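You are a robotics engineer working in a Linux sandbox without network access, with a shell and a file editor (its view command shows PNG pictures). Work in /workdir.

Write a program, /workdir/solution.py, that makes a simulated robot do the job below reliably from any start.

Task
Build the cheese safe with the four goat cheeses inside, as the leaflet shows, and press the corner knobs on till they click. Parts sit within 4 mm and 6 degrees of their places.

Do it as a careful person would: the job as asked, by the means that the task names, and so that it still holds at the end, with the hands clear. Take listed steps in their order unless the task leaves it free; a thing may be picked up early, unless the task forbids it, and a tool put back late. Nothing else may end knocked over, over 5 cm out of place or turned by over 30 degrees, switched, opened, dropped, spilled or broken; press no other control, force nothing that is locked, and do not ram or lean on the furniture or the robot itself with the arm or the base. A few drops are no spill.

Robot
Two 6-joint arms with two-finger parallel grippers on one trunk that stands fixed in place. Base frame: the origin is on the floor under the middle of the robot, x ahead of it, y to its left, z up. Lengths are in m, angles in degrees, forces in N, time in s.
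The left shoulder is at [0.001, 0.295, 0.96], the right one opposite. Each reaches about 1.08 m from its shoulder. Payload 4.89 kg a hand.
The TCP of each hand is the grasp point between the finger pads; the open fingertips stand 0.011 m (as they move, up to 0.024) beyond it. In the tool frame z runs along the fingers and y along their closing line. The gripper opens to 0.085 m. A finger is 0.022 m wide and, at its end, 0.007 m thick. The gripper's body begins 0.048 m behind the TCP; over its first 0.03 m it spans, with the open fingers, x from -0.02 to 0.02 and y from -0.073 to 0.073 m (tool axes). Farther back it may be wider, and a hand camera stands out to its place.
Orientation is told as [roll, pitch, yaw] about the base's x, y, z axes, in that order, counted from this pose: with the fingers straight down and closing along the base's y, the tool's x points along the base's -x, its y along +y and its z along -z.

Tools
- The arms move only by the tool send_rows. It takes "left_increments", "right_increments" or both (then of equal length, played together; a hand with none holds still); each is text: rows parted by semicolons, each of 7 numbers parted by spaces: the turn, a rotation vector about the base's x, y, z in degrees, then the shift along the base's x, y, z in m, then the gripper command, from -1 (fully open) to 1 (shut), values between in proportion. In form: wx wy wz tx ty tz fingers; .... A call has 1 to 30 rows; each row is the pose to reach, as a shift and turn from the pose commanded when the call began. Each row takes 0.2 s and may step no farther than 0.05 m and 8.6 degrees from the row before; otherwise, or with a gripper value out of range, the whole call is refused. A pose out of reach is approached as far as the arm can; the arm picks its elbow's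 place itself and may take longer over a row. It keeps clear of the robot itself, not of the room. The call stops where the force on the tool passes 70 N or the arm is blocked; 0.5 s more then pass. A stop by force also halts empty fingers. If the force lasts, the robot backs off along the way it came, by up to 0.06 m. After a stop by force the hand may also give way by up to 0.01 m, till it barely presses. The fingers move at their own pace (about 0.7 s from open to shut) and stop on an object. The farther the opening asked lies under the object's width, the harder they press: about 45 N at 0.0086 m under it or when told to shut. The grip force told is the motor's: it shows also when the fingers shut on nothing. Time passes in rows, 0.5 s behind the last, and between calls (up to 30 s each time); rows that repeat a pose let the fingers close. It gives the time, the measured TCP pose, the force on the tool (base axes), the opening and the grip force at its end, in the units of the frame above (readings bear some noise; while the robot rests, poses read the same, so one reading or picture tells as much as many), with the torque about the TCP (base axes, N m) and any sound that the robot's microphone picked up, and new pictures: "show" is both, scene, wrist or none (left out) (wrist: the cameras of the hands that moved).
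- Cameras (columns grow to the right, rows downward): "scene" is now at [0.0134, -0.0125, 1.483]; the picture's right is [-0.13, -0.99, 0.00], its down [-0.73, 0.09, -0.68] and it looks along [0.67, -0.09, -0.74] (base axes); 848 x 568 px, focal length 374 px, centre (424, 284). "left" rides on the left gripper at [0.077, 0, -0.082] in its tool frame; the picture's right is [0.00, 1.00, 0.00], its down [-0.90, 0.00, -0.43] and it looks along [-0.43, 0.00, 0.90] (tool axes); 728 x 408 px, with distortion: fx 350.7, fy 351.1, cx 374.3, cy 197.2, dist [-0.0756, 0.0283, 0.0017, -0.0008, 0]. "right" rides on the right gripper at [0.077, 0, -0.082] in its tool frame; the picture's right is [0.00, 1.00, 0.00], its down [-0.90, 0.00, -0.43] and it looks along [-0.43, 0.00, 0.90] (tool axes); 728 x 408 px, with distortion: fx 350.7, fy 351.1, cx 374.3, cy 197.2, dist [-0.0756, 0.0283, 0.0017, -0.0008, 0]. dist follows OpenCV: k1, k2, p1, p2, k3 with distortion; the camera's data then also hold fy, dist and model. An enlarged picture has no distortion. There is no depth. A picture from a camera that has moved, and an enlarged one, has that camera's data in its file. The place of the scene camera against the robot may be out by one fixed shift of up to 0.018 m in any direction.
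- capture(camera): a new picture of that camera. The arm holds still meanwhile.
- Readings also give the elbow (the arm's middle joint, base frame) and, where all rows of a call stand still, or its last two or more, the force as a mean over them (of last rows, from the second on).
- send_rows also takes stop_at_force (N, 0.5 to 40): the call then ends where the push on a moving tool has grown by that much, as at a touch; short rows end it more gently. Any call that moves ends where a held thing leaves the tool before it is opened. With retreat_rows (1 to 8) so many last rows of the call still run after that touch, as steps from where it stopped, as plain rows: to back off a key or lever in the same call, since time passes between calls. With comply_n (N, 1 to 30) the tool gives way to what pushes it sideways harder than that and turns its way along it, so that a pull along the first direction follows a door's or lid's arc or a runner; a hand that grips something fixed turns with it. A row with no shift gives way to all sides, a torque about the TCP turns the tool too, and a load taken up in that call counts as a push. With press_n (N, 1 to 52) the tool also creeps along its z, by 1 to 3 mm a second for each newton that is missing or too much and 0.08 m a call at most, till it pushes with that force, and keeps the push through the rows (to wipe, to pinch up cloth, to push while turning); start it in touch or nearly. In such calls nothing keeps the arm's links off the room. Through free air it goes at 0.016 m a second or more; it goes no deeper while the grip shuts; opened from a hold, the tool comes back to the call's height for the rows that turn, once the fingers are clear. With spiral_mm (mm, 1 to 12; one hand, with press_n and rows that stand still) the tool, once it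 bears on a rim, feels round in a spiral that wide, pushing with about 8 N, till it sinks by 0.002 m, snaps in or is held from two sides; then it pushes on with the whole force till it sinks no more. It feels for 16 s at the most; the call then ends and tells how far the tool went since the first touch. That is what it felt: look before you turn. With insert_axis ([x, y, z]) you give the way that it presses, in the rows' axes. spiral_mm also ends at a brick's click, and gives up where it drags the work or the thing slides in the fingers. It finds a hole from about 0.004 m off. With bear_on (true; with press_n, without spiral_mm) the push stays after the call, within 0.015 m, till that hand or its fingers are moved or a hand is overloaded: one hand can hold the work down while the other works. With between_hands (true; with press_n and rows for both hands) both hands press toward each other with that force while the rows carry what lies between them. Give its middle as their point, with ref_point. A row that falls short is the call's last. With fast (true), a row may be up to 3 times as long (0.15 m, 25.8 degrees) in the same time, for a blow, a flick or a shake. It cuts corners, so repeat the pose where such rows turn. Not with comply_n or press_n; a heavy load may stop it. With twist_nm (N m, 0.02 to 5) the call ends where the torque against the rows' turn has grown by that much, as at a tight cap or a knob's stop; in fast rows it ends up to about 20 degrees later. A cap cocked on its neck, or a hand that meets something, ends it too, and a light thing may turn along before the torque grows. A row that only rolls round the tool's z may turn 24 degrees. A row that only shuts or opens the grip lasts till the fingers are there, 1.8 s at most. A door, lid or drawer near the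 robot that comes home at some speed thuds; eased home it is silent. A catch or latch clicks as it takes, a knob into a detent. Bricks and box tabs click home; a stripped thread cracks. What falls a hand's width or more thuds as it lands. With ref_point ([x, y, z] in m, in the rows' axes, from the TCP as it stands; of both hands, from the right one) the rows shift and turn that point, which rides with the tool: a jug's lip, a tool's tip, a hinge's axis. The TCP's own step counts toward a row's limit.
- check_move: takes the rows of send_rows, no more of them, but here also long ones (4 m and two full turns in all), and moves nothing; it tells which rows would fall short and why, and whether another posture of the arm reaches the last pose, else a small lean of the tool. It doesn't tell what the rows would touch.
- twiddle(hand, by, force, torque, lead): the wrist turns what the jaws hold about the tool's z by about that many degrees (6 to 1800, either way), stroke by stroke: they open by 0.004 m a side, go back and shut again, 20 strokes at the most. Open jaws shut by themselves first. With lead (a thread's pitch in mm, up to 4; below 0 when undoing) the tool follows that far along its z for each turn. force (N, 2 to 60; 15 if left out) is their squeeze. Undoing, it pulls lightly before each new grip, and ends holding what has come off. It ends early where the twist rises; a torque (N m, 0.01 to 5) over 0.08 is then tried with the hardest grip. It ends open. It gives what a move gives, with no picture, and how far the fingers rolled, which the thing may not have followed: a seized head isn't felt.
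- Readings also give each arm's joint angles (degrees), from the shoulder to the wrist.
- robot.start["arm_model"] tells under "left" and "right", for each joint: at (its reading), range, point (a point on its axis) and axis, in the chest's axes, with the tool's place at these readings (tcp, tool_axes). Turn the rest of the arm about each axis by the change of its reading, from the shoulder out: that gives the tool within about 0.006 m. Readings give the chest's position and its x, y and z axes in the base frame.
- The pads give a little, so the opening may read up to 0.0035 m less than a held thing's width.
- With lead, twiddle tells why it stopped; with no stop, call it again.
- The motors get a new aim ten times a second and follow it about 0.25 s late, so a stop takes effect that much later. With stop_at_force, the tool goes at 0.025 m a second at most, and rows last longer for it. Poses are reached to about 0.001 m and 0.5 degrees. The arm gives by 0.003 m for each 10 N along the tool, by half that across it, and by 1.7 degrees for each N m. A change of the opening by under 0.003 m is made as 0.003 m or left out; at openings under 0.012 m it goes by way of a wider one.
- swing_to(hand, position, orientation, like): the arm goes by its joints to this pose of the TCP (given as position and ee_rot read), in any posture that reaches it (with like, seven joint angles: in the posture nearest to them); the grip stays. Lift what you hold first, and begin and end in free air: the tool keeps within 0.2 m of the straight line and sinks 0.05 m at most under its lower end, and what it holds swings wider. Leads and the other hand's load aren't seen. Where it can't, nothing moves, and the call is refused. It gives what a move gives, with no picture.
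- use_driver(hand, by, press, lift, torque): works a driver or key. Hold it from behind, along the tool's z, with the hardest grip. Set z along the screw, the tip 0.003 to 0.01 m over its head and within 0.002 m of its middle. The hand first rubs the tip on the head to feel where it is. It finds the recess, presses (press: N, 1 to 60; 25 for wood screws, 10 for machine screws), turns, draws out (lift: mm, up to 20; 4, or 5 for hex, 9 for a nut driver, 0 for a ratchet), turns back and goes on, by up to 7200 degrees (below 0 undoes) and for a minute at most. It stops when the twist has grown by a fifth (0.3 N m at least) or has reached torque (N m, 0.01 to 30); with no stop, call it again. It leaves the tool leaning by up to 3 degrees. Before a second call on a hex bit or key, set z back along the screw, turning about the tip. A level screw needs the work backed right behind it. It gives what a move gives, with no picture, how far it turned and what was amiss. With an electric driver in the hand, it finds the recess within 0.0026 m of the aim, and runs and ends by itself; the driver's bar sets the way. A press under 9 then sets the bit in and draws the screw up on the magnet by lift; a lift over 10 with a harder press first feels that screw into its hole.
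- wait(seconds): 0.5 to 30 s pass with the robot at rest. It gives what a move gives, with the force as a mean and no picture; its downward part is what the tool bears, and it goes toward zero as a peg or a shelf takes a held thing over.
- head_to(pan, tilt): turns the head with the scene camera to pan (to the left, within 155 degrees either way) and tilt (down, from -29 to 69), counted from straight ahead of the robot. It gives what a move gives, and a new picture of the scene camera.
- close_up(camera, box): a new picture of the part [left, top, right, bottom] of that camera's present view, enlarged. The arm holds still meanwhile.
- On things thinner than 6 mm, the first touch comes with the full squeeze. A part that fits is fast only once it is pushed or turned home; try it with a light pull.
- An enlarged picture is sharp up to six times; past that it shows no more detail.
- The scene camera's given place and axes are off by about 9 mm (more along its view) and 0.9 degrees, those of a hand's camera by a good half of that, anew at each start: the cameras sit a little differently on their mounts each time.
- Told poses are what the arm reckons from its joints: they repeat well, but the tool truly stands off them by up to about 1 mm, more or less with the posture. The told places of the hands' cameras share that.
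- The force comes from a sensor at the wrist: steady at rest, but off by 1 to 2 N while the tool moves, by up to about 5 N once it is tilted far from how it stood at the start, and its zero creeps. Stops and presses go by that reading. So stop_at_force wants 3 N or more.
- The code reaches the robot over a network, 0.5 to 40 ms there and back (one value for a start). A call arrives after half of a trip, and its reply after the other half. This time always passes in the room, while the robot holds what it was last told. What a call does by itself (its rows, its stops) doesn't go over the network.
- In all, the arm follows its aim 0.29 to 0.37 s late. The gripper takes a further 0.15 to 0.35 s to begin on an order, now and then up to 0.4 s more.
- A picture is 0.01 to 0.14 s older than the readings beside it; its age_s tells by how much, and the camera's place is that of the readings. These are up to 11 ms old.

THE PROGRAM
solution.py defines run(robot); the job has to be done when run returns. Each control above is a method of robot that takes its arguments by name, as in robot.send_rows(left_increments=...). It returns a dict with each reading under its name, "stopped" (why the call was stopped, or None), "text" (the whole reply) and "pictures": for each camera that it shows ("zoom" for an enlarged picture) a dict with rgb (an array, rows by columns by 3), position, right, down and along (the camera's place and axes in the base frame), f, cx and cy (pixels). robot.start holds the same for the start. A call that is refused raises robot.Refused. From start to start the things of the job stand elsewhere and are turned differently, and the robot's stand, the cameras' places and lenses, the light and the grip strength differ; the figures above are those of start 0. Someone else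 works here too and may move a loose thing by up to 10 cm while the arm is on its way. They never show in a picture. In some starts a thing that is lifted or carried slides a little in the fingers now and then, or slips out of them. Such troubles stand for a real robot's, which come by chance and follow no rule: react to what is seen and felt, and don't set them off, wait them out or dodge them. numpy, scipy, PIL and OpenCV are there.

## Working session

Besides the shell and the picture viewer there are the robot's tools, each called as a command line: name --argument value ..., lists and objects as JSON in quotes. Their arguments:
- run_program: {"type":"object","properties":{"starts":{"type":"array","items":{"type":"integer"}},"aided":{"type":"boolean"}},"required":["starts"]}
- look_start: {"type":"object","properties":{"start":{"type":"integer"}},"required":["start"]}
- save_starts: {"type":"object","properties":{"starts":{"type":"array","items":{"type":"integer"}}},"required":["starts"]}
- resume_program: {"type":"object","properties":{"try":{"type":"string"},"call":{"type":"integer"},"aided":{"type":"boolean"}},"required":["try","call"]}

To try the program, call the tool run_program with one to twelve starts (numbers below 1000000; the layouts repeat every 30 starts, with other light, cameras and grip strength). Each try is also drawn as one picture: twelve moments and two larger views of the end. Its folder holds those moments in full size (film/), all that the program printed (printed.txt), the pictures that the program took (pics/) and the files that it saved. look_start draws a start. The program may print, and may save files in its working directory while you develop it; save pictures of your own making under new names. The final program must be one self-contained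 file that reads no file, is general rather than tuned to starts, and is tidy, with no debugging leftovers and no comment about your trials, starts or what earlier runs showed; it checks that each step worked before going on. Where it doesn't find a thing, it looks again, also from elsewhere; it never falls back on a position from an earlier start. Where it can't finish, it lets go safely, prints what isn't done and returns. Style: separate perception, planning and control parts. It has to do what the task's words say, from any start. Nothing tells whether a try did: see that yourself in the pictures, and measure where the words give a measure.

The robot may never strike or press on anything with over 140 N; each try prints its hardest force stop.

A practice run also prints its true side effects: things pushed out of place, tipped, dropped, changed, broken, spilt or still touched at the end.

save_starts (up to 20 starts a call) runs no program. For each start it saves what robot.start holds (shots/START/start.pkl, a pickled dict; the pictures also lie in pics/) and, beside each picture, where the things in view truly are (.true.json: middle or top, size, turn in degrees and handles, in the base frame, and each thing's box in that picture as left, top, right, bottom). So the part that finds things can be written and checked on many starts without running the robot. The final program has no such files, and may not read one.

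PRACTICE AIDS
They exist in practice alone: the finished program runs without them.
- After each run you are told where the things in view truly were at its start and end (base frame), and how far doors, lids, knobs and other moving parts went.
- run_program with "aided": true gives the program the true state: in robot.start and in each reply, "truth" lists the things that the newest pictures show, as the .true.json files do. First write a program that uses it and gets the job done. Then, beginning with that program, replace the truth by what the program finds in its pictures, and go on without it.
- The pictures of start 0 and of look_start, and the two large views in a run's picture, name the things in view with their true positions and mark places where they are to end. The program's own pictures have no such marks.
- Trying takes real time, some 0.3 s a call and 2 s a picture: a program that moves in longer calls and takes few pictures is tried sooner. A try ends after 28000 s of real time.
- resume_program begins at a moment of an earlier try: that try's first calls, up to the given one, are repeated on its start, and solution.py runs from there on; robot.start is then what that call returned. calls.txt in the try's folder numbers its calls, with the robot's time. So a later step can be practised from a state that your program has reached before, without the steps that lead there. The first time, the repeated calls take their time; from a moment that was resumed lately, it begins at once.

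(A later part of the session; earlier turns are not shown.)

View /workdir/view/m1.png

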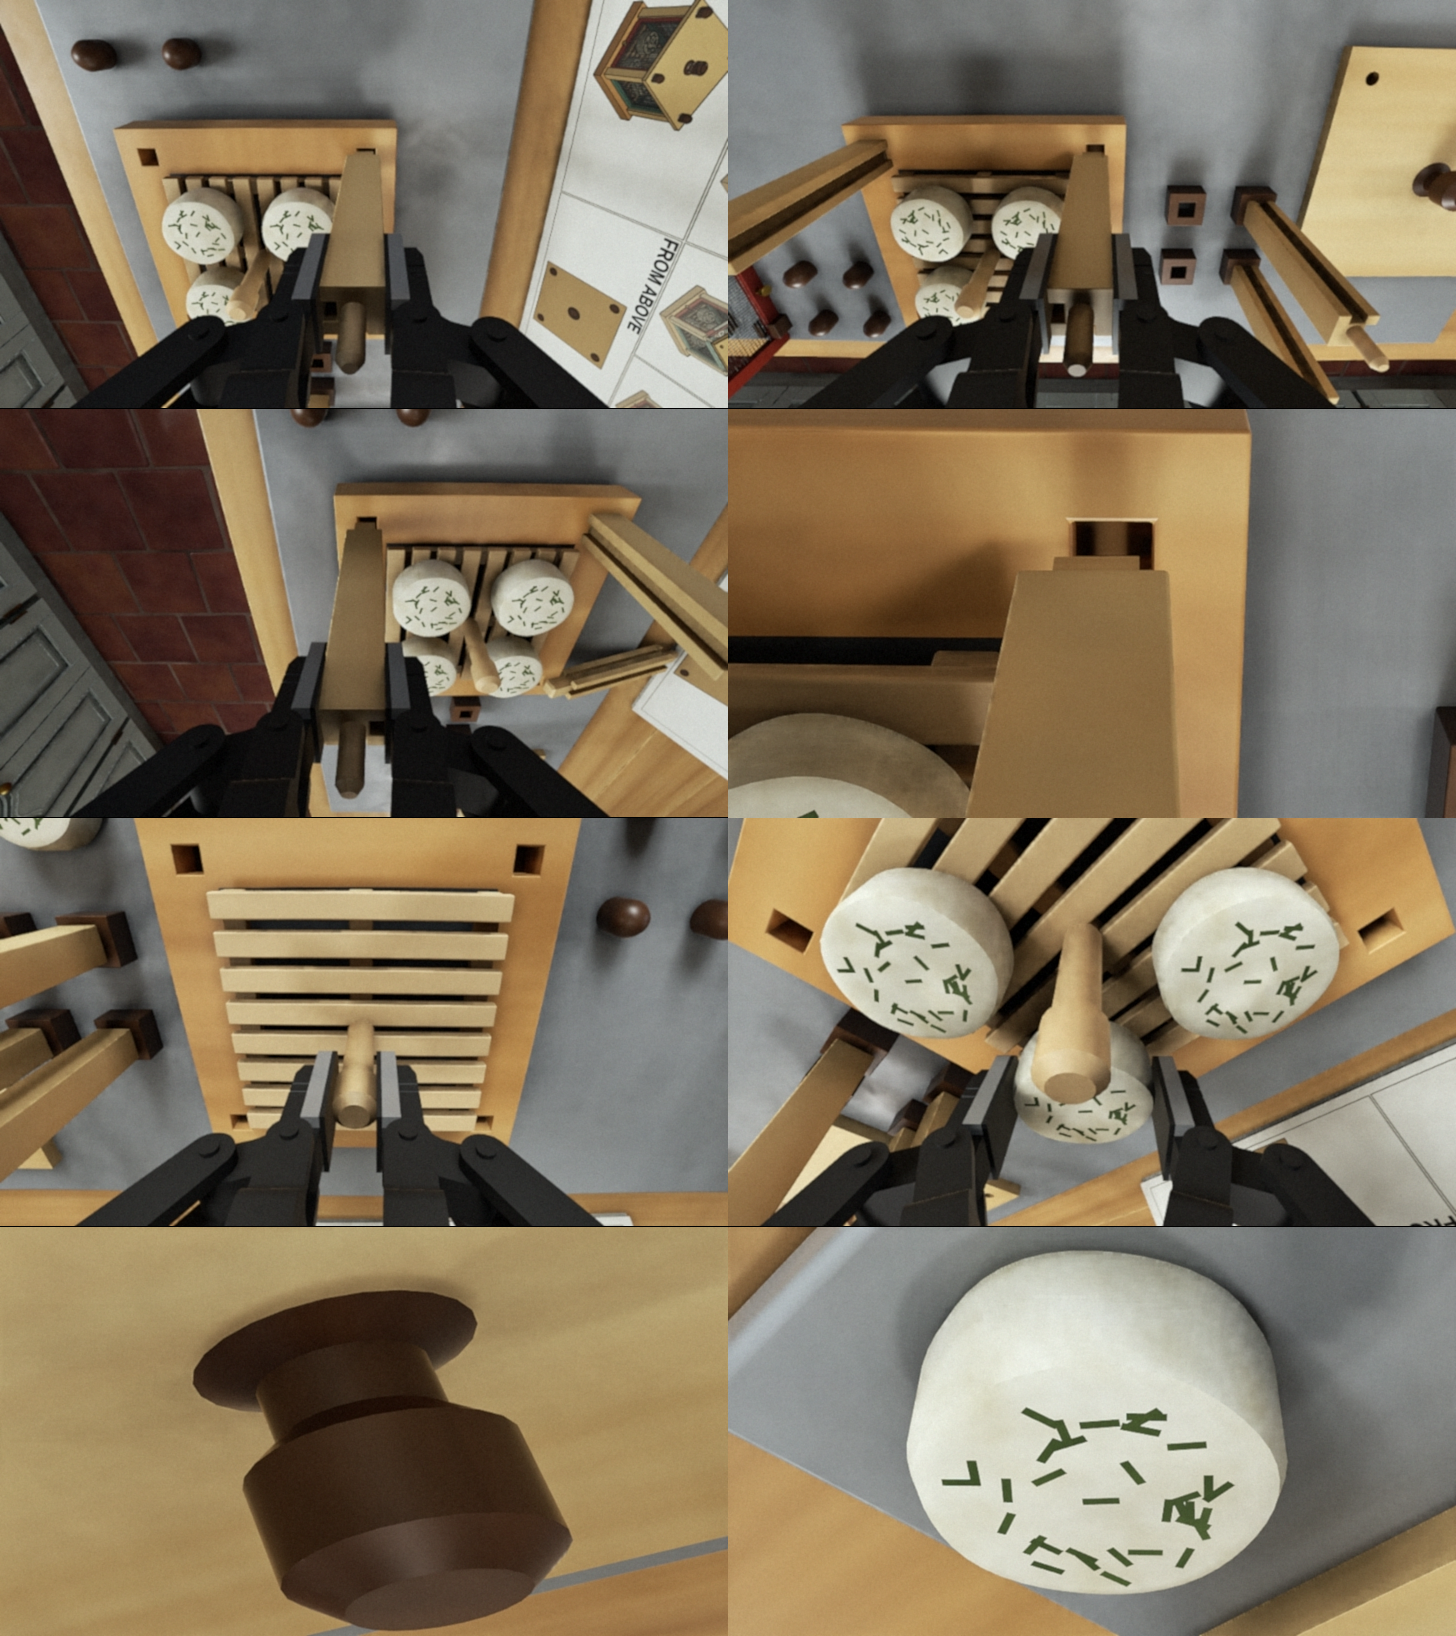

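View /workdir/view/m2.png

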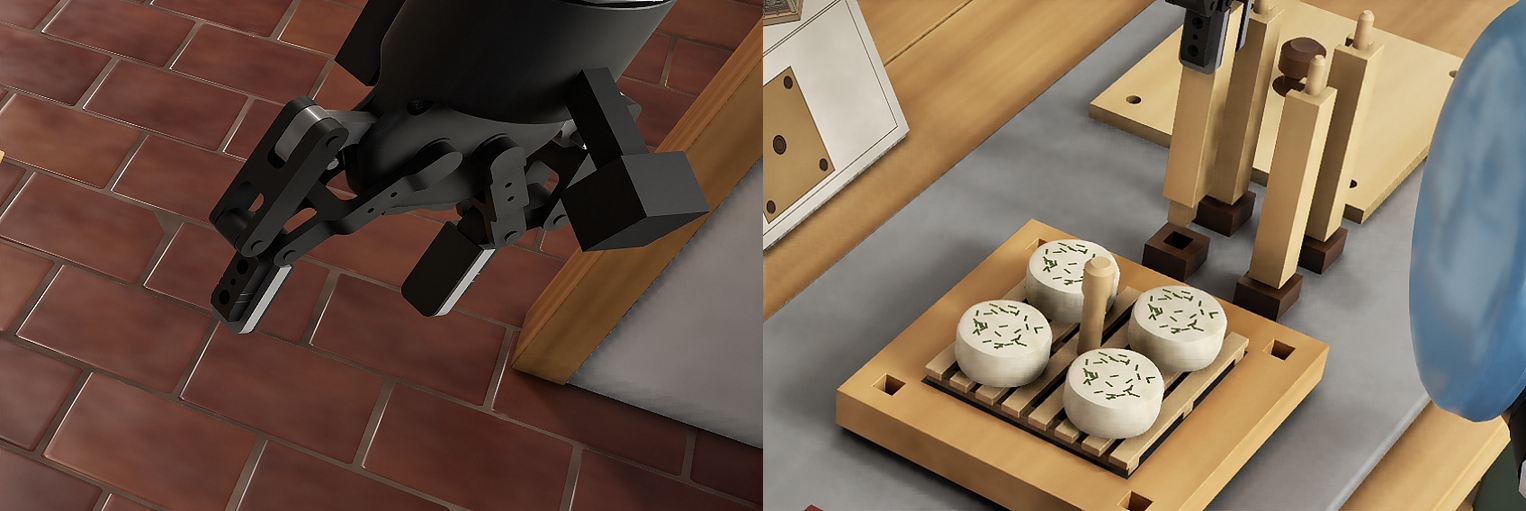

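```bash
cd /workdir; ls; ls src dev runs; cat src/00_head.py src/10_geom.py
```

```text
dev
pics
runs
shots
solution.py
src
start0
view
dev:
base.py
e1.py
e2.py
e3.py
e4.py
e5.py
kin.py
lib0.py
mont.py
mount0.pkl
rig.py
summ.py
summ.txt
t1.py
t2.py
t3.py
t4.py
t5.py
tools.py

runs:
003_start0
004_start0
005_start0
006_start101
006_start102
006_start103
006_start104
006_start105
006_start106
007_start0

src:
00_head.py
10_geom.py
30_view.py
"""Builds the cheese safe of the leaflet with the right arm.

The program has four parts: geometry (the shapes of the kit and of the hand), perception (finding
and measuring things in pictures), planning (grasps and collision-free paths) and control (moving
the arm and carrying out the leaflet's steps). Lengths are in metres, angles in degrees, forces in
newtons; a pose is a 4 x 4 matrix in the base frame unless its name says otherwise.
"""

import functools
import itertools
from dataclasses import dataclass, field

import cv2
import numpy as np
from scipy import ndimage
from scipy.spatial import ConvexHull
from scipy.spatial.transform import Rotation

# ======================================================================================
# Geometry
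# ======================================================================================

X, Y, Z = np.eye(3)


def unit(vector):
    return vector / np.maximum(np.linalg.norm(vector, axis=-1, keepdims=True), 1e-12)


def frame(rotation, position):
    result = np.eye(4)
    result[:3, :3] = rotation
    result[:3, 3] = position
    return result


def shift(vector):
    return frame(np.eye(3), vector)


def turn(rotation_vector):
    return frame(Rotation.from_rotvec(rotation_vector, degrees=True).as_matrix(), (0, 0, 0))


def inverse(pose):
    return frame(pose[:3, :3].T, -pose[:3, :3].T @ pose[:3, 3])


def apply(pose, points):
    return np.asarray(points) @ pose[:3, :3].T + pose[:3, 3]


def difference(start, end):
    """The turn and the shift, both about the base's axes, that lead from one pose to another."""
    rotation = Rotation.from_matrix(end[:3, :3] @ start[:3, :3].T)
    return rotation.as_rotvec(degrees=True), end[:3, 3] - start[:3, 3]


def displaced(pose, rotation_vector, vector):
    return frame(turn(rotation_vector)[:3, :3] @ pose[:3, :3], pose[:3, 3] + vector)


def yaw_of(pose):
    return np.degrees(np.arctan2(pose[1, 0], pose[0, 0]))


def angle_between(first, second):
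    return np.degrees(np.arccos(np.clip(unit(first) @ unit(second), -1, 1)))


class Solid:
    """The convex hull of some points."""

    def __init__(self, points):
        hull = ConvexHull(points)
        self.corners = hull.points[hull.vertices]
        self.planes = np.unique(hull.equations.round(7), axis=0)
        self.centre = self.corners.mean(axis=0)
        self.radius = np.linalg.norm(self.corners - self.centre, axis=1).max()
        normals = hull.equations[:, :3]
        self.edges = np.array([
            [*hull.points[np.delete(hull.simplices[face], corner)], normals[face], normals[other]]
            for face in range(len(normals)) for corner, other in enumerate(hull.neighbors[face])
            if other > face and normals[face] @ normals[other] < 0.9999])

    def gap(self, points):
        """How far points lie outside (a lower bound; negative inside)."""
        return (points @ self.planes[:, :3].T + self.planes[:, 3]).max(axis=-1)

    def hides(self, points, eye, skin):
        """Whether the solid, shrunk by skin, stands between each point and the eye."""
        height = points @ self.planes[:, :3].T + self.planes[:, 3] + skin
        rate = (eye - points) @ self.planes[:, :3].T
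        crossing = -height / np.where(np.abs(rate) < 1e-12, 1e-12, rate)
        enter = np.where(rate < 0, crossing, 0).max(axis=1).clip(0)
        return enter < np.where(rate >= 0, crossing, 1).min(axis=1).clip(max=1)


def box(xs, ys, zs):
    return Solid(list(itertools.product(xs, ys, zs)))


def circle(radius, height, centre=(0, 0), sides=32):
    angles = np.arange(sides) * 2 * np.pi / sides
    return np.c_[centre[0] + radius * np.cos(angles), centre[1] + radius * np.sin(angles),
                 np.full(sides, height)]


def square(half, height, centre=(0, 0)):
    return np.array([[centre[0] + a * half, centre[1] + b * half, height]
                     for a, b in ((1, 1), (-1, 1), (-1, -1), (1, -1))])


def turned_solid(*profile):
    """A convex solid of revolution from (radius, height) pairs."""
    return Solid(np.vstack([circle(radius, height) for radius, height in profile]))


class Shape:
    """A union of solids, with marks (closed lines) on faces that look up."""

    PIECE = 0.002

    def __init__(self, solids, marks=()):
        self.solids = solids
        self.marks = marks
        self.corners = np.vstack([solid.corners for solid in solids])
        self.centre = (self.corners.min(axis=0) + self.corners.max(axis=0)) / 2
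        self.radius = np.linalg.norm(self.corners - self.centre, axis=1).max()

    def gap(self, points):
        return np.min([solid.gap(points) for solid in self.solids], axis=0)

    def _cut(self, edges):
        pieces = []
        for start, end, first, second in edges:
            count = int(np.ceil(np.linalg.norm(end - start) / self.PIECE))
            knots = np.linspace(start, end, count + 1)
            pieces += [[a, b, first, second] for a, b in zip(knots, knots[1:])]
        return np.array(pieces).reshape(-1, 4, 3)

    def pieces(self):
        """Short pieces of the union's edges and marks: two ends and two face normals each."""
        pieces = self._cut(np.vstack([solid.edges for solid in self.solids]))
        middle, first, second = pieces[:, :2].mean(axis=1), pieces[:, 2], pieces[:, 3]
        beside = [self.gap(middle + 1e-4 * unit(way)) < 0
                  for way in (first - 0.5 * second, second - 0.5 * first, first + second)]
        real = (beside[0] == beside[1]) & ~beside[2]
        lines = [[a, b, Z, Z] for mark in self.marks for a, b in zip(mark, np.roll(mark, 1, axis=0))]
        return np.vstack([pieces[real], self._cut(lines)])

    def sharp(self):
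        cosine = np.einsum("ij,ij->i", self.pieces[:, 2], self.pieces[:, 3])
        return (cosine < 0.8) | (cosine > 0.99999)

    def outline(self, eye):
        """The ends of the pieces that show as lines from the eye, given in the shape's frame."""
        facing = np.einsum("ij,ikj->ik", eye - self.pieces[:, 0], self.pieces[:, 2:]) > 0
        shown = (facing[:, 0] != facing[:, 1]) | (facing[:, 0] & self.sharp)
        return self.pieces[shown, 0], self.pieces[shown, 1]

    def hides(self, points, eye, skin):
        hidden = np.zeros(len(points), bool)
        sight = unit(points - eye)
        for solid in self.solids:
            near = np.linalg.norm(np.cross(sight, solid.centre - eye), axis=1) < solid.radius - skin
            near &= ~hidden
            if near.any():
                hidden[near] = solid.hides(points[near], eye, skin)
        return hidden
```

```bash
cd /workdir; cat src/30_view.py; cat dev/tools.py; cat dev/kin.py
```

```text
# ======================================================================================
# Perception
# ======================================================================================

class View:
    """A picture, its camera, and the hand that stood in front of the camera."""

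    def __init__(self, picture, mount=np.eye(4), hand=()):
        self.rgb = np.asarray(picture["rgb"], np.float32)
        axes = np.column_stack([picture["right"], picture["down"], picture["along"]])
        self.told = frame(Rotation.from_matrix(axes).as_matrix(), picture["position"])
        self.mount = mount
        self.hand = list(hand)
        self.focal = np.array([picture["f"], picture.get("fy", picture["f"])])
        self.middle = np.array([picture["cx"], picture["cy"]]) - 0.5
        self.distortion = picture.get("dist")
        self.size = np.array(self.rgb.shape[1::-1])

    @property
    def pose(self):
        return self.told @ self.mount

    def pixels(self, local):
        """Pixels of points in the camera's frame; far outside the picture where it can't see them."""
        depth = np.maximum(local[..., 2], 1e-3)
        x, y = (local[..., 0] / depth).clip(-2, 2), (local[..., 1] / depth).clip(-2, 2)
        if self.distortion is not None:
            k1, k2, p1, p2, k3 = self.distortion
            r2 = x * x + y * y
            scale = 1 + r2 * (k1 + r2 * (k2 + r2 * k3))
            x, y = (x * scale + 2 * p1 * x * y + p2 * (r2 + 2 * x * x),
                    y * scale + p1 * (r2 + 2 * y * y) + 2 * p2 * x * y)
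        pixels = np.stack([x, y], axis=-1) * self.focal + self.middle
        return np.where(local[..., 2:] > 0.01, pixels, -1e4)

    def project(self, points):
        return self.pixels(apply(inverse(self.pose), points))

    def contains(self, pixels, border=3):
        return ((pixels >= border) & (pixels <= self.size - 1 - border)).all(axis=-1)

    def hidden(self, points, bodies):
        """Whether the hand or one of the bodies, (shape, pose) pairs, hides each point."""
        hidden = np.zeros(len(points), bool)
        for shape, pose in [*self.hand, *bodies]:
            back = inverse(pose)
            hidden |= shape.hides(apply(back, points), apply(back, self.pose[:3, 3]), -0.001)
        return hidden

    def channels(self):
        """Brightness and two colour differences; a shadow's edge shows little in the latter."""
        red, green, blue = np.moveaxis(self.rgb, -1, 0)
        return np.dstack([(red + green + blue) / 3, red - green, green - blue])


class EdgeSamples:
    """Points on a shape's visible outline, and the picture's edges on a line across each."""

    STEP = 0.5
    WEAKEST = 1.2

    def __init__(self, view, shape, pose, others, reach, count=400):
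        self.view = view
        eye = apply(inverse(pose), view.pose[:3, 3])
        starts, ends = shape.outline(eye)
        from_px, to_px = view.project(apply(pose, starts)), view.project(apply(pose, ends))
        lengths = np.linalg.norm(to_px - from_px, axis=1) * view.contains(from_px) * view.contains(to_px)
        totals = np.cumsum(lengths)
        marks = np.arange(1.0, totals[-1], max(3.0, totals[-1] / count))
        index = np.searchsorted(totals, marks)
        share = ((totals[index] - marks) / lengths[index])[:, None]
        points = ends[index] + share * (starts[index] - ends[index])
        shown = ~shape.hides(points, eye, 1e-4) & ~view.hidden(apply(pose, points), others)
        self.points = points[shown]
        along = unit(to_px - from_px)[index[shown]]
        self.normals = along[:, ::-1] * (1, -1)
        self.origins = view.project(apply(pose, self.points))
        if len(self.points):
            distance = np.linalg.norm(self.points - eye, axis=1).mean()
            self.pixel = distance / view.focal[0]
            self._scan(along, min(60.0, reach / self.pixel + 2.0))

    def _scan(self, along, span):
        """Finds the colour steps on each line: their offsets in pixels and their strengths."""
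        steps = np.arange(-int(span / self.STEP) - 6, int(span / self.STEP) + 7) * self.STEP
        lines = self.origins[:, None] + steps[:, None] * self.normals[:, None]
        profile = np.mean([
            cv2.remap(self.view.channels, (lines + side * along[:, None]).astype(np.float32), None,
                      cv2.INTER_CUBIC, borderMode=cv2.BORDER_REPLICATE)
            for side in (-1.5, 0.0, 1.5)], axis=0)
        slope = ndimage.gaussian_filter1d(profile, 1.5, axis=1, order=1) / self.STEP
        slope = np.linalg.norm(slope, axis=2)[:, 5:-5]
        before, here, after = slope[:, :-2], slope[:, 1:-1], slope[:, 2:]
        peak = (here > before) & (here >= after) & (here > self.WEAKEST)
        bend = np.minimum(before - 2 * here + after, -1e-6)
        self.offsets = steps[6:-6] + self.STEP * (0.5 * (before - after) / bend).clip(-1, 1)
        self.strengths = peak * here / (here + 6.0)

    def predicted(self, pose, camera=None):
        """Where the points fall on their lines for another pose of the shape or the camera."""
        camera = self.view.pose if camera is None else camera
        pixels = self.view.pixels(apply(inverse(camera) @ pose, self.points))
        return np.einsum("ij,ij->i", pixels - self.origins, self.normals)

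    def match(self, predicted, width):
        """The miss to the likeliest edge of each point, and how far that edge is trusted."""
        misses = self.offsets - predicted[:, None]
        likely = self.strengths * np.exp(-0.5 * (misses / width) ** 2)
        best = np.arange(len(misses)), likely.argmax(axis=1)
        return misses[best], likely[best]


def adjust(sample, place, spread, reaches):
    """Finds the parameters that bring outlines onto the pictures' edges.

    sample(parameters, reach) gives EdgeSamples, place(parameters, samples) their predicted offsets,
    and spread is each parameter's standard deviation about zero. Returns the parameters, the share
    of outline points that lie on an edge, and the number of points.
    """
    spread = np.asarray(spread, float)
    free = np.flatnonzero(spread)
    values = np.zeros(len(spread))
    for reach in reaches:
        groups = [group for group in sample(values, reach) if len(group.points) > 4]
        if not groups:
            return values, 0.0, 0
        slopes = []
        for group in groups:
            base = place(values, group)
            slopes.append(np.column_stack([
                (place(values + 0.01 * spread * np.eye(len(spread))[k], group) - base) / 0.01
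                for k in free]))
        for narrowing in (0.6, 0.6, 0.45, 0.45, 0.3, 0.3, 0.2, 0.2):
            normal, pull = np.eye(len(free)), -values[free] / spread[free]
            for group, slope in zip(groups, slopes):
                width = max(1.0, narrowing * reach / group.pixel)
                misses, trust = group.match(place(values, group), width)
                weights = trust / (4 * width ** 2)
                normal += slope.T @ (slope * weights[:, None])
                pull += slope.T @ (misses * weights)
            values[free] += np.linalg.solve(normal, pull) * spread[free]
    hits = []
    for group in groups:
        width = max(1.0, 0.0004 / group.pixel)
        misses, trust = group.match(place(values, group), width)
        hits.append((np.abs(misses) < width) & (trust > 0.12))
    hits = np.concatenate(hits)
    return values, hits.mean(), len(hits)


@dataclass
class Fit:
    pose: np.ndarray
    quality: float
    support: int


def fit_shape(shape, guess, views, spread, others=(), axes=None, reaches=(0.005, 0.002, 0.001)):
    """Refines a pose. spread holds its three shifts and three turns about axes (or its own)."""
    axes = guess if axes is None else axes
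    relative = inverse(axes) @ guess

    def posed(values):
        return axes @ shift(values[:3]) @ turn(values[3:]) @ relative

    values, quality, support = adjust(
        lambda values, reach: [EdgeSamples(view, shape, posed(values), others, reach) for view in views],
        lambda values, group: group.predicted(posed(values)), spread, reaches)
    return Fit(posed(values), quality, support)


def fit_mount(shape, guess, views):
    """The camera's true place against its told one, from views of one shape that stands still."""

    def posed(values):
        return guess @ shift(values[:3]) @ turn(values[3] * Z)

    def mounted(values):
        return shift(values[4:7]) @ turn(values[7:])

    def sample(values, reach):
        for view in views:
            view.mount = mounted(values)
        return [EdgeSamples(view, shape, posed(values), (), reach) for view in views]

    values, quality, support = adjust(
        sample, lambda values, group: group.predicted(posed(values), group.view.told @ mounted(values)),
        [0.01, 0.01, 0.01, 2.0, 0.006, 0.006, 0.006, 0.7, 0.7, 0.7], (0.02, 0.012, 0.005, 0.002, 0.001))
    for view in views:
        view.mount = mounted(values)
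    return mounted(values), Fit(posed(values), quality, support)


import pickle,glob,sys,time,os
from PIL import Image
np.set_printoptions(precision=4,suppress=True,linewidth=200)
def loadpic(p): return pickle.load(open(p,'rb'))
def overlay(view,bodies,name=None,scale=2,others=(),crop=None):
    im=cv2.resize(view.rgb.astype(np.uint8),None,fx=scale,fy=scale,interpolation=cv2.INTER_CUBIC)
    for sh,T in bodies:
        e=EdgeSamples(view,sh,T,others,0.001,count=600)
        if not len(e.points): continue
        m,t=e.match(np.zeros(len(e.points)),max(1,0.0004/e.pixel))
        for o,mm,tt in zip(e.origins,m,t):
            c=(0,255,0) if tt>0.12 and abs(mm)<max(1,0.0004/e.pixel) else (255,0,255)
            cv2.circle(im,tuple(np.round(((o+0.5)*scale-0.5)*16).astype(int)),12,c,-1,cv2.LINE_AA,4)
    if crop: im=im[crop[1]*scale:crop[3]*scale,crop[0]*scale:crop[2]*scale]
    if name: Image.fromarray(im).save(name)
    return im
def sheet(ims,cols,name):
    h=max(i.shape[0] for i in ims);w=max(i.shape[1] for i in ims);rows=(len(ims)+cols-1)//cols
    W=np.zeros((h*rows,w*cols,3),np.uint8)
    for k,i in enumerate(ims): W[h*(k//cols):h*(k//cols)+i.shape[0],w*(k%cols):w*(k%cols)+i.shape[1]]=i
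    Image.fromarray(W).save(name)
def backproject(view,px,z):
    xy=(np.array(px,float)-view.middle)/view.focal
    if view.distortion is not None:
        xy=cv2.undistortPoints(xy.reshape(-1,1,2),np.eye(3),np.array(view.distortion)).reshape(xy.shape)
    d=np.concatenate([xy,np.ones(xy.shape[:-1]+(1,))],-1)@view.pose[:3,:3].T
    o=view.pose[:3,3]
    return o+d*((z-o[2])/d[...,2:])
def rectify(view,T,xr,yr,res):
    xs=np.arange(*xr,res);ys=np.arange(*yr,res)[::-1]
    P=np.dstack([*np.meshgrid(xs,ys),np.zeros((len(ys),len(xs)))])
    return cv2.remap(view.rgb,view.project(apply(T,P)).astype(np.float32),None,cv2.INTER_CUBIC).clip(0,255).astype(np.uint8)
def escore(sh,T,views,others=(),wmm=0.25):
    tot=[]
    for v in views:
        e=EdgeSamples(v,sh,T,others,0.001,count=600)
        if len(e.points)<5: continue
        m,t=e.match(np.zeros(len(e.points)),max(0.6,wmm*1e-3/e.pixel)); tot.append(t.mean())
    return np.mean(tot)
def tune(fn,par,items,spread,steps=(0.0006,0.0003,0.00015),keys=None,others=()):
    """items: list of (pose, views)"""
    par=dict(par); items=[list(i) for i in items]
    for st in steps:
        for rep in range(2):
            sh=fn(**par)
            for it in items: it[0]=fit_shape(sh,it[0],it[1],spread,others,reaches=(0.002,0.001)).pose
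            for k in keys or par:
                c=[par[k]+d*st for d in(-2,-1,0,1,2)]
                sc=[]
                for x in c:
                    try: s=fn(**{**par,k:x}); sc.append(np.mean([escore(s,T,V,others,max(0.2,st*700)) for T,V in items]))
                    except Exception as ex: sc.append(0)
                par[k]=c[int(np.argmax(sc))]
    return {k:round(float(v),5) for k,v in par.items()},[i[0] for i in items]
class Kinematics:
    def __init__(self, start, hand):
        m = start["arm_model"][hand]
        pt = np.array(m["point"]) + np.array(start["chest position"])
        n = np.array(m["axis"][1])
        flat = lambda v: v - (v @ n) * n
        self.base = np.array([pt[0][0], pt[0][1], pt[1][2]])
        self.offset = (pt[5] - self.base) @ n
        self.upper = np.linalg.norm(flat(pt[3] - pt[1]))
        self.fore = np.linalg.norm(flat(pt[4] - pt[3]))
        tcp = np.array(m["tcp"]) + np.array(start["chest position"])
        z = -np.array(m["axis"][6]) * np.sign(m["axis"][6][2])
        self.tool = (tcp - pt[5]) @ z
        self.knuckle = np.linalg.norm(tcp - self.tool * z - pt[5])
    def solve(self, p, R):
        w = p - self.tool * R[:, 2] - self.base
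        j1 = np.arctan2(w[1], w[0]) - np.arcsin(self.offset / np.hypot(w[0], w[1]))
        n = np.array([-np.sin(j1), np.cos(j1), 0.0])
        e = np.cross(R[:, 2], n); e /= np.linalg.norm(e)
        L = np.linalg.norm(w - self.knuckle * e - self.offset * n)
        c = (L**2 - self.upper**2 - self.fore**2) / (2 * self.upper * self.fore)
        j7 = np.degrees(np.arctan2(R[:, 1] @ e, -R[:, 0] @ e))
        return np.degrees(j1), np.degrees(np.arccos(np.clip(c, -1, 1))), j7, self.upper + self.fore - L
```

```bash
cd /workdir; cat dev/rig.py; cat dev/e5.py; cat dev/t5.py
```

```text
import pickle,time
from PIL import Image
np.set_printoptions(precision=4,suppress=True,linewidth=200)
DOWN=turn([0,180,0])
def gcmd(w): return float(np.clip(1-2*w/0.085,-1,1))
def tip(w): return 0.011+np.sqrt(0.0575**2-(w/2-0.0055)**2)-0.044
class Rig:
    def __init__(s,robot,h='right',w=0.085):
        s.r=robot; s.h=h; s.last=robot.start; s.w=w; s.cmd=s.pose()
    def pose(s): return frame(Rotation.from_euler('xyz',s.last[s.h+'_ee_rot'],degrees=True).as_matrix(),s.last[s.h+'_position'])@DOWN
    def go(s,*Ts,w=None,step=0.045,rstep=8.4,hold=0,tag='',**kw):
        if w is not None: s.w=w
        rows=[];A=s.cmd
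        for B in Ts or [s.cmd]:
            r,d=difference(A,B); n=int(max(1,np.ceil(np.linalg.norm(d)/step),np.ceil(np.linalg.norm(r)/rstep)))
            rows+=[displaced(A,r*(i+1)/n,d*(i+1)/n) for i in range(n)]; A=B
        rows+=[A]*hold
        while rows:
            ch,rows=rows[:30],rows[30:]
            txt=';'.join(' '.join('%.5f'%x for x in [*np.concatenate(difference(s.cmd,T)),gcmd(s.w)]) for T in ch)
            t0=time.time();ts=s.last['t']; s.last=L=s.r.send_rows(**{s.h+'_increments':txt},**kw); s.cmd=ch[-1]
            r,d=difference(s.cmd,s.pose()); h=s.h
            ex=[l for l in L['text'].split('\n') if not l.startswith(('left_','right_','chest','head','t:','right joints','left joints'))]
            print('%s %.0f/%.1f e'%(tag,time.time()-t0,L['t']-ts),(d*1000).round(1),r.round(1),'F',L[h+'_ft_force'],'M',L[h+'_moment'],'w',L[h+'_gripper_width'],L[h+'_gripper_force'],'el',L[h+'_joint angles'][3],L['stopped'] or '',ex or '')
            if L['stopped'] or 'press_n' in kw or np.linalg.norm(d)>0.005: s.cmd=s.pose(); break
        return s.last
    def save(s,name,pic,r):
        pic=dict(pic); pic['tool']=s.pose(); pic['truth']=r.get('truth'); pic['width']=s.last['right_gripper_width']
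        pickle.dump(pic,open(name+'.pkl','wb')); Image.fromarray(pic['rgb']).save(name+'.png'); return pic
    def cap(s,name,cam='right'):
        r=s.r.capture(camera=cam); return s.save(name,r['pictures'][cam],r)
    def zoom(s,name,box,cam='right'):
        r=s.r.close_up(camera=cam,box=[int(b) for b in box]); return s.save(name,r['pictures']['zoom'],r)
    def zoomat(s,name,P,w=122,cam='right'):
        if cam=='scene': v=View(s.scene)
        else:
            v=View(s.r.start['pictures']['right'] if 'right' in s.r.start.get('pictures',{}) else CAM0); v.told=s.pose()@frame(np.array([[0,-.9033,-.429],[1,0,0],[0,-.429,.9033]]),[0.0775,0.0069,-0.0865])
        c=v.project(np.array([P]))[0];W,H=v.size;h=w*H/W
        l=np.clip(c[0]-w/2,0,W-w);t=np.clip(c[1]-h/2,0,H-h)
        return s.zoom(name,[l,t,l+w,t+h],cam)
CAM0=dict(rgb=np.zeros((408,728,3)),right=X,down=Y,along=Z,position=Z,f=350.7,cx=374.3,cy=197.2,dist=[-0.0756, 0.0283, 0.0017, -0.0008, 0])
F=shift([0.8273,-0.2665,0.7425])@turn([0,0,-44.87])
def G(u,v,z,yaw,tilt=0):
    "tool pose; yaw in the base frame"
    return shift(apply(F,[u,v,z]))@turn([0,0,yaw+0.13])@turn([0,-tilt,0])@DOWN
def up(T,h): return shift([0,0,h])@T
def truth(r,name):
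    for t in r.get('truth') or []:
        if name in t['name']: print('    T',t['name'],apply(inverse(shift([0.829,-0.267,0.742])@turn([0,0,-45])),t['centre']),t['yaw'],t['tilt'],t['size'])
def run(robot):
    l=Rig(robot,'left'); l.go(shift([0.45,0.35,1.1])@DOWN)
    g=Rig(robot); r=robot.capture(camera='scene'); g.scene=r['pictures']['scene']; print(list(r.keys()))
    g.zoomat('grip',g.pose()[:3,3]+[-0.02,0,0.06],200,'scene')
    # rack
    A=G(-0.3,0.1058,0.069,45); B=G(0,0,0.069+0.0305,45)
    g.go(G(-0.1,-0.05,0.25,45),up(A,0.16),up(A,0.06),w=0.04,tag='to rack'); g.cap('rack_pre')
    g.go(A,step=0.02); g.go(w=0,tag='grip'); g.go(up(A,0.06),up(B,0.03),up(B,0.008)); g.cap('rack_held')
    g.go(up(B,-0.004),stop_at_force=4,tag='down'); print((g.pose()[:3,3]-B[:3,3])*1000)
    g.go(w=0.04,tag='open'); g.go(up(B,0.12),w=0.07); truth(g.cap('rack_done'),'rack')
    # cheeses
    for i,(u,yaw,tilt,pu,pv) in enumerate([(0.15,45,0,-1,1),(0.23,45,0,1,-1),(0.31,0,15,1,1),(0.39,0,27,-1,-1)]):
        z=0.004+tip(0.05)*np.cos(np.radians(tilt))+0.011*np.sin(np.radians(tilt))
        back=np.array([-1,0,0])*np.tan(np.radians(tilt))*(z-0.012)
        A=shift(back)@G(u+0.0005,-0.1045,z,yaw,tilt); B=shift(back)@G(pu*0.033,pv*0.033,z+0.0415,yaw,tilt)
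        g.go(G(0.02,-0.15,0.17,yaw,tilt),shift([-0.03,-0.03,0.07])@A,up(A,0.045),w=0.07,tag='to cheese'); g.cap('ch%d_pre'%i)
        if i==3: g.zoomat('roofknob',apply(F,[0.34,0.05,0.02]),130); g.zoomat('chside',apply(F,[0.39,-0.105,0.011]),220)
        g.go(A,step=0.02)
        for w in [[0.053,0.050,0.047],[0.048],[0.046],[0.0]][i]: g.go(w=w,tag='grip %.3f'%w)
        g.go(up(A,0.05),G(0.05,-0.13,0.14,yaw,tilt),up(B,0.06),up(B,0.008),tag='carry'); g.cap('ch%d_held'%i)
        g.go(up(B,-0.004),stop_at_force=3,tag='down'); print((g.pose()[:3,3]-B[:3,3])*1000)
        g.go(w=0.06,tag='open'); g.go(up(B,0.10))
    truth(g.cap('ch_done'),'cheese')
    # posts
    for i,(u,v,yaw,tilt,dy,pu,pv) in enumerate([(0.145,0.0256,45,0,-90,-1,1),(0.145,-0.0349,45,0,-180,1,1),(0.2005,-0.0347,-45,12,0,-1,-1),(0.2005,0.0258,-45,15,90,1,-1)]):
        back=np.tan(np.radians(tilt))*0.008
        A=G(u,v,0.131,yaw,tilt)@shift([back,0,0]); B=G(pu*0.075,pv*0.075,0.131+0.014,yaw+dy,tilt)@shift([back,0,0])
        g.go(G(0.05,0,0.215,yaw,tilt),up(A,0.055),w=0.036,tag='to post'); g.cap('post%d_pre'%i)
        g.go(A,step=0.02); g.go(w=0,tag='grip'); g.go(up(A,0.03),step=0.015,tag='lift')
        if i==0: g.zoomat('tenon',apply(F,[u,v,0.04]),140,'scene')
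        mid=G(0.105,v,0.131+0.075,yaw,tilt) if i<2 else G(0.14,-0.01,0.131+0.075,yaw,tilt)
        if i==1: g.go(mid,G(0.105,0.02,0.2,yaw+dy/2,tilt),up(B,0.04),up(B,0.022),tag='carry')
        elif i==3: g.go(mid,G(0.13,-0.06,0.2,yaw+dy,tilt),up(B,0.04),up(B,0.022),tag='carry')
        else: g.go(mid,G(0.07,pv*0.03,0.131+0.085,yaw+dy/2,tilt),G(pu*0.075,pv*0.075,0.131+0.085,yaw+dy,tilt),up(B,0.022),tag='carry')
        g.cap('post%d_held'%i); g.zoomat('post%d_heldz'%i,apply(F,[pu*0.075,pv*0.075,0.045]),160)
        g.go(up(B,-0.003),stop_at_force=8,tag='insert'); print((g.pose()[:3,3]-B[:3,3])*1000)
        g.go(w=0.036,tag='open'); g.go(up(B,0.06)); truth(g.cap('post%d_done'%i),'post')
exec(''.join(open(f).read() for f in ['src/00_head.py','src/10_geom.py','src/30_view.py','dev/tools.py']))
M,F=pickle.load(open('dev/mount0.pkl','rb'))
DOWN=turn([0,180,0])
def tip(w): return 0.011+np.sqrt(0.0575**2-(w/2-0.0055)**2)-0.044
def hand(w,dy=0,dz=0,hw=0.011,th=0.007):
    t=tip(w)+dz;h=w/2+dy;S=[]
    for s in(1,-1):
        S.append(box((-hw,hw),(s*h,s*(h+th)),(t-0.0375,t)))
        S.append(Solid([[a*x,s*(h+y),t+z] for a in(1,-1) for x,y,z in[(.008,.007,-.016),(.008,.011,-.016),(.0135,.001,-.039),(.0135,.013,-.039),(.0135,.031,-.047),(.0135,.031,-.058),(.0135,.001,-.058)]]))
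        S.append(Solid([[a*.02,s*y,z] for a in(1,-1) for y,z in[(h+.003,t-.040),(h+.013,t-.042),(h+.013,t-.05),(.021,-.08),(.006,-.08),(.006,-.072)]]))
    return Shape(S)
ims=[]
for n in ['cal0','fing60','fing40','fing20','fing15','fing0']:
    p=loadpic(f'runs/005_start0/{n}.pkl'); v=View(p,M)
    T=frame(Rotation.from_euler('xyz',p['rot'],degrees=True).as_matrix(),p['tcp'])@DOWN
    c=inverse(T)@v.told; print(n,c[:3,3],(inverse(T)@v.pose)[:3,3],c[:3,2])
    sh=hand(p['width'])
    pads=Shape([sh.solids[0],sh.solids[3]])
    f=fit_shape(pads,T,[v],[.002,.002,.002,0,0,0],reaches=(0.002,0.001,0.0005)); print('   pads',(inverse(T)@f.pose)[:3,3]*1000,f.quality)
    v.rgb=(255*(v.rgb/255)**0.6)
    ims.append(overlay(v,[(sh,T)],scale=2,crop=(0,200,400,408)))
sheet(ims,2,'view/m1.png')
p=loadpic('runs/004_start0/leaf2.pkl')
Image.fromarray(p['rgb'][::-1,::-1]).crop((130,20,580,350)).resize((1350,990),Image.BICUBIC).save('view/m2.png')
```

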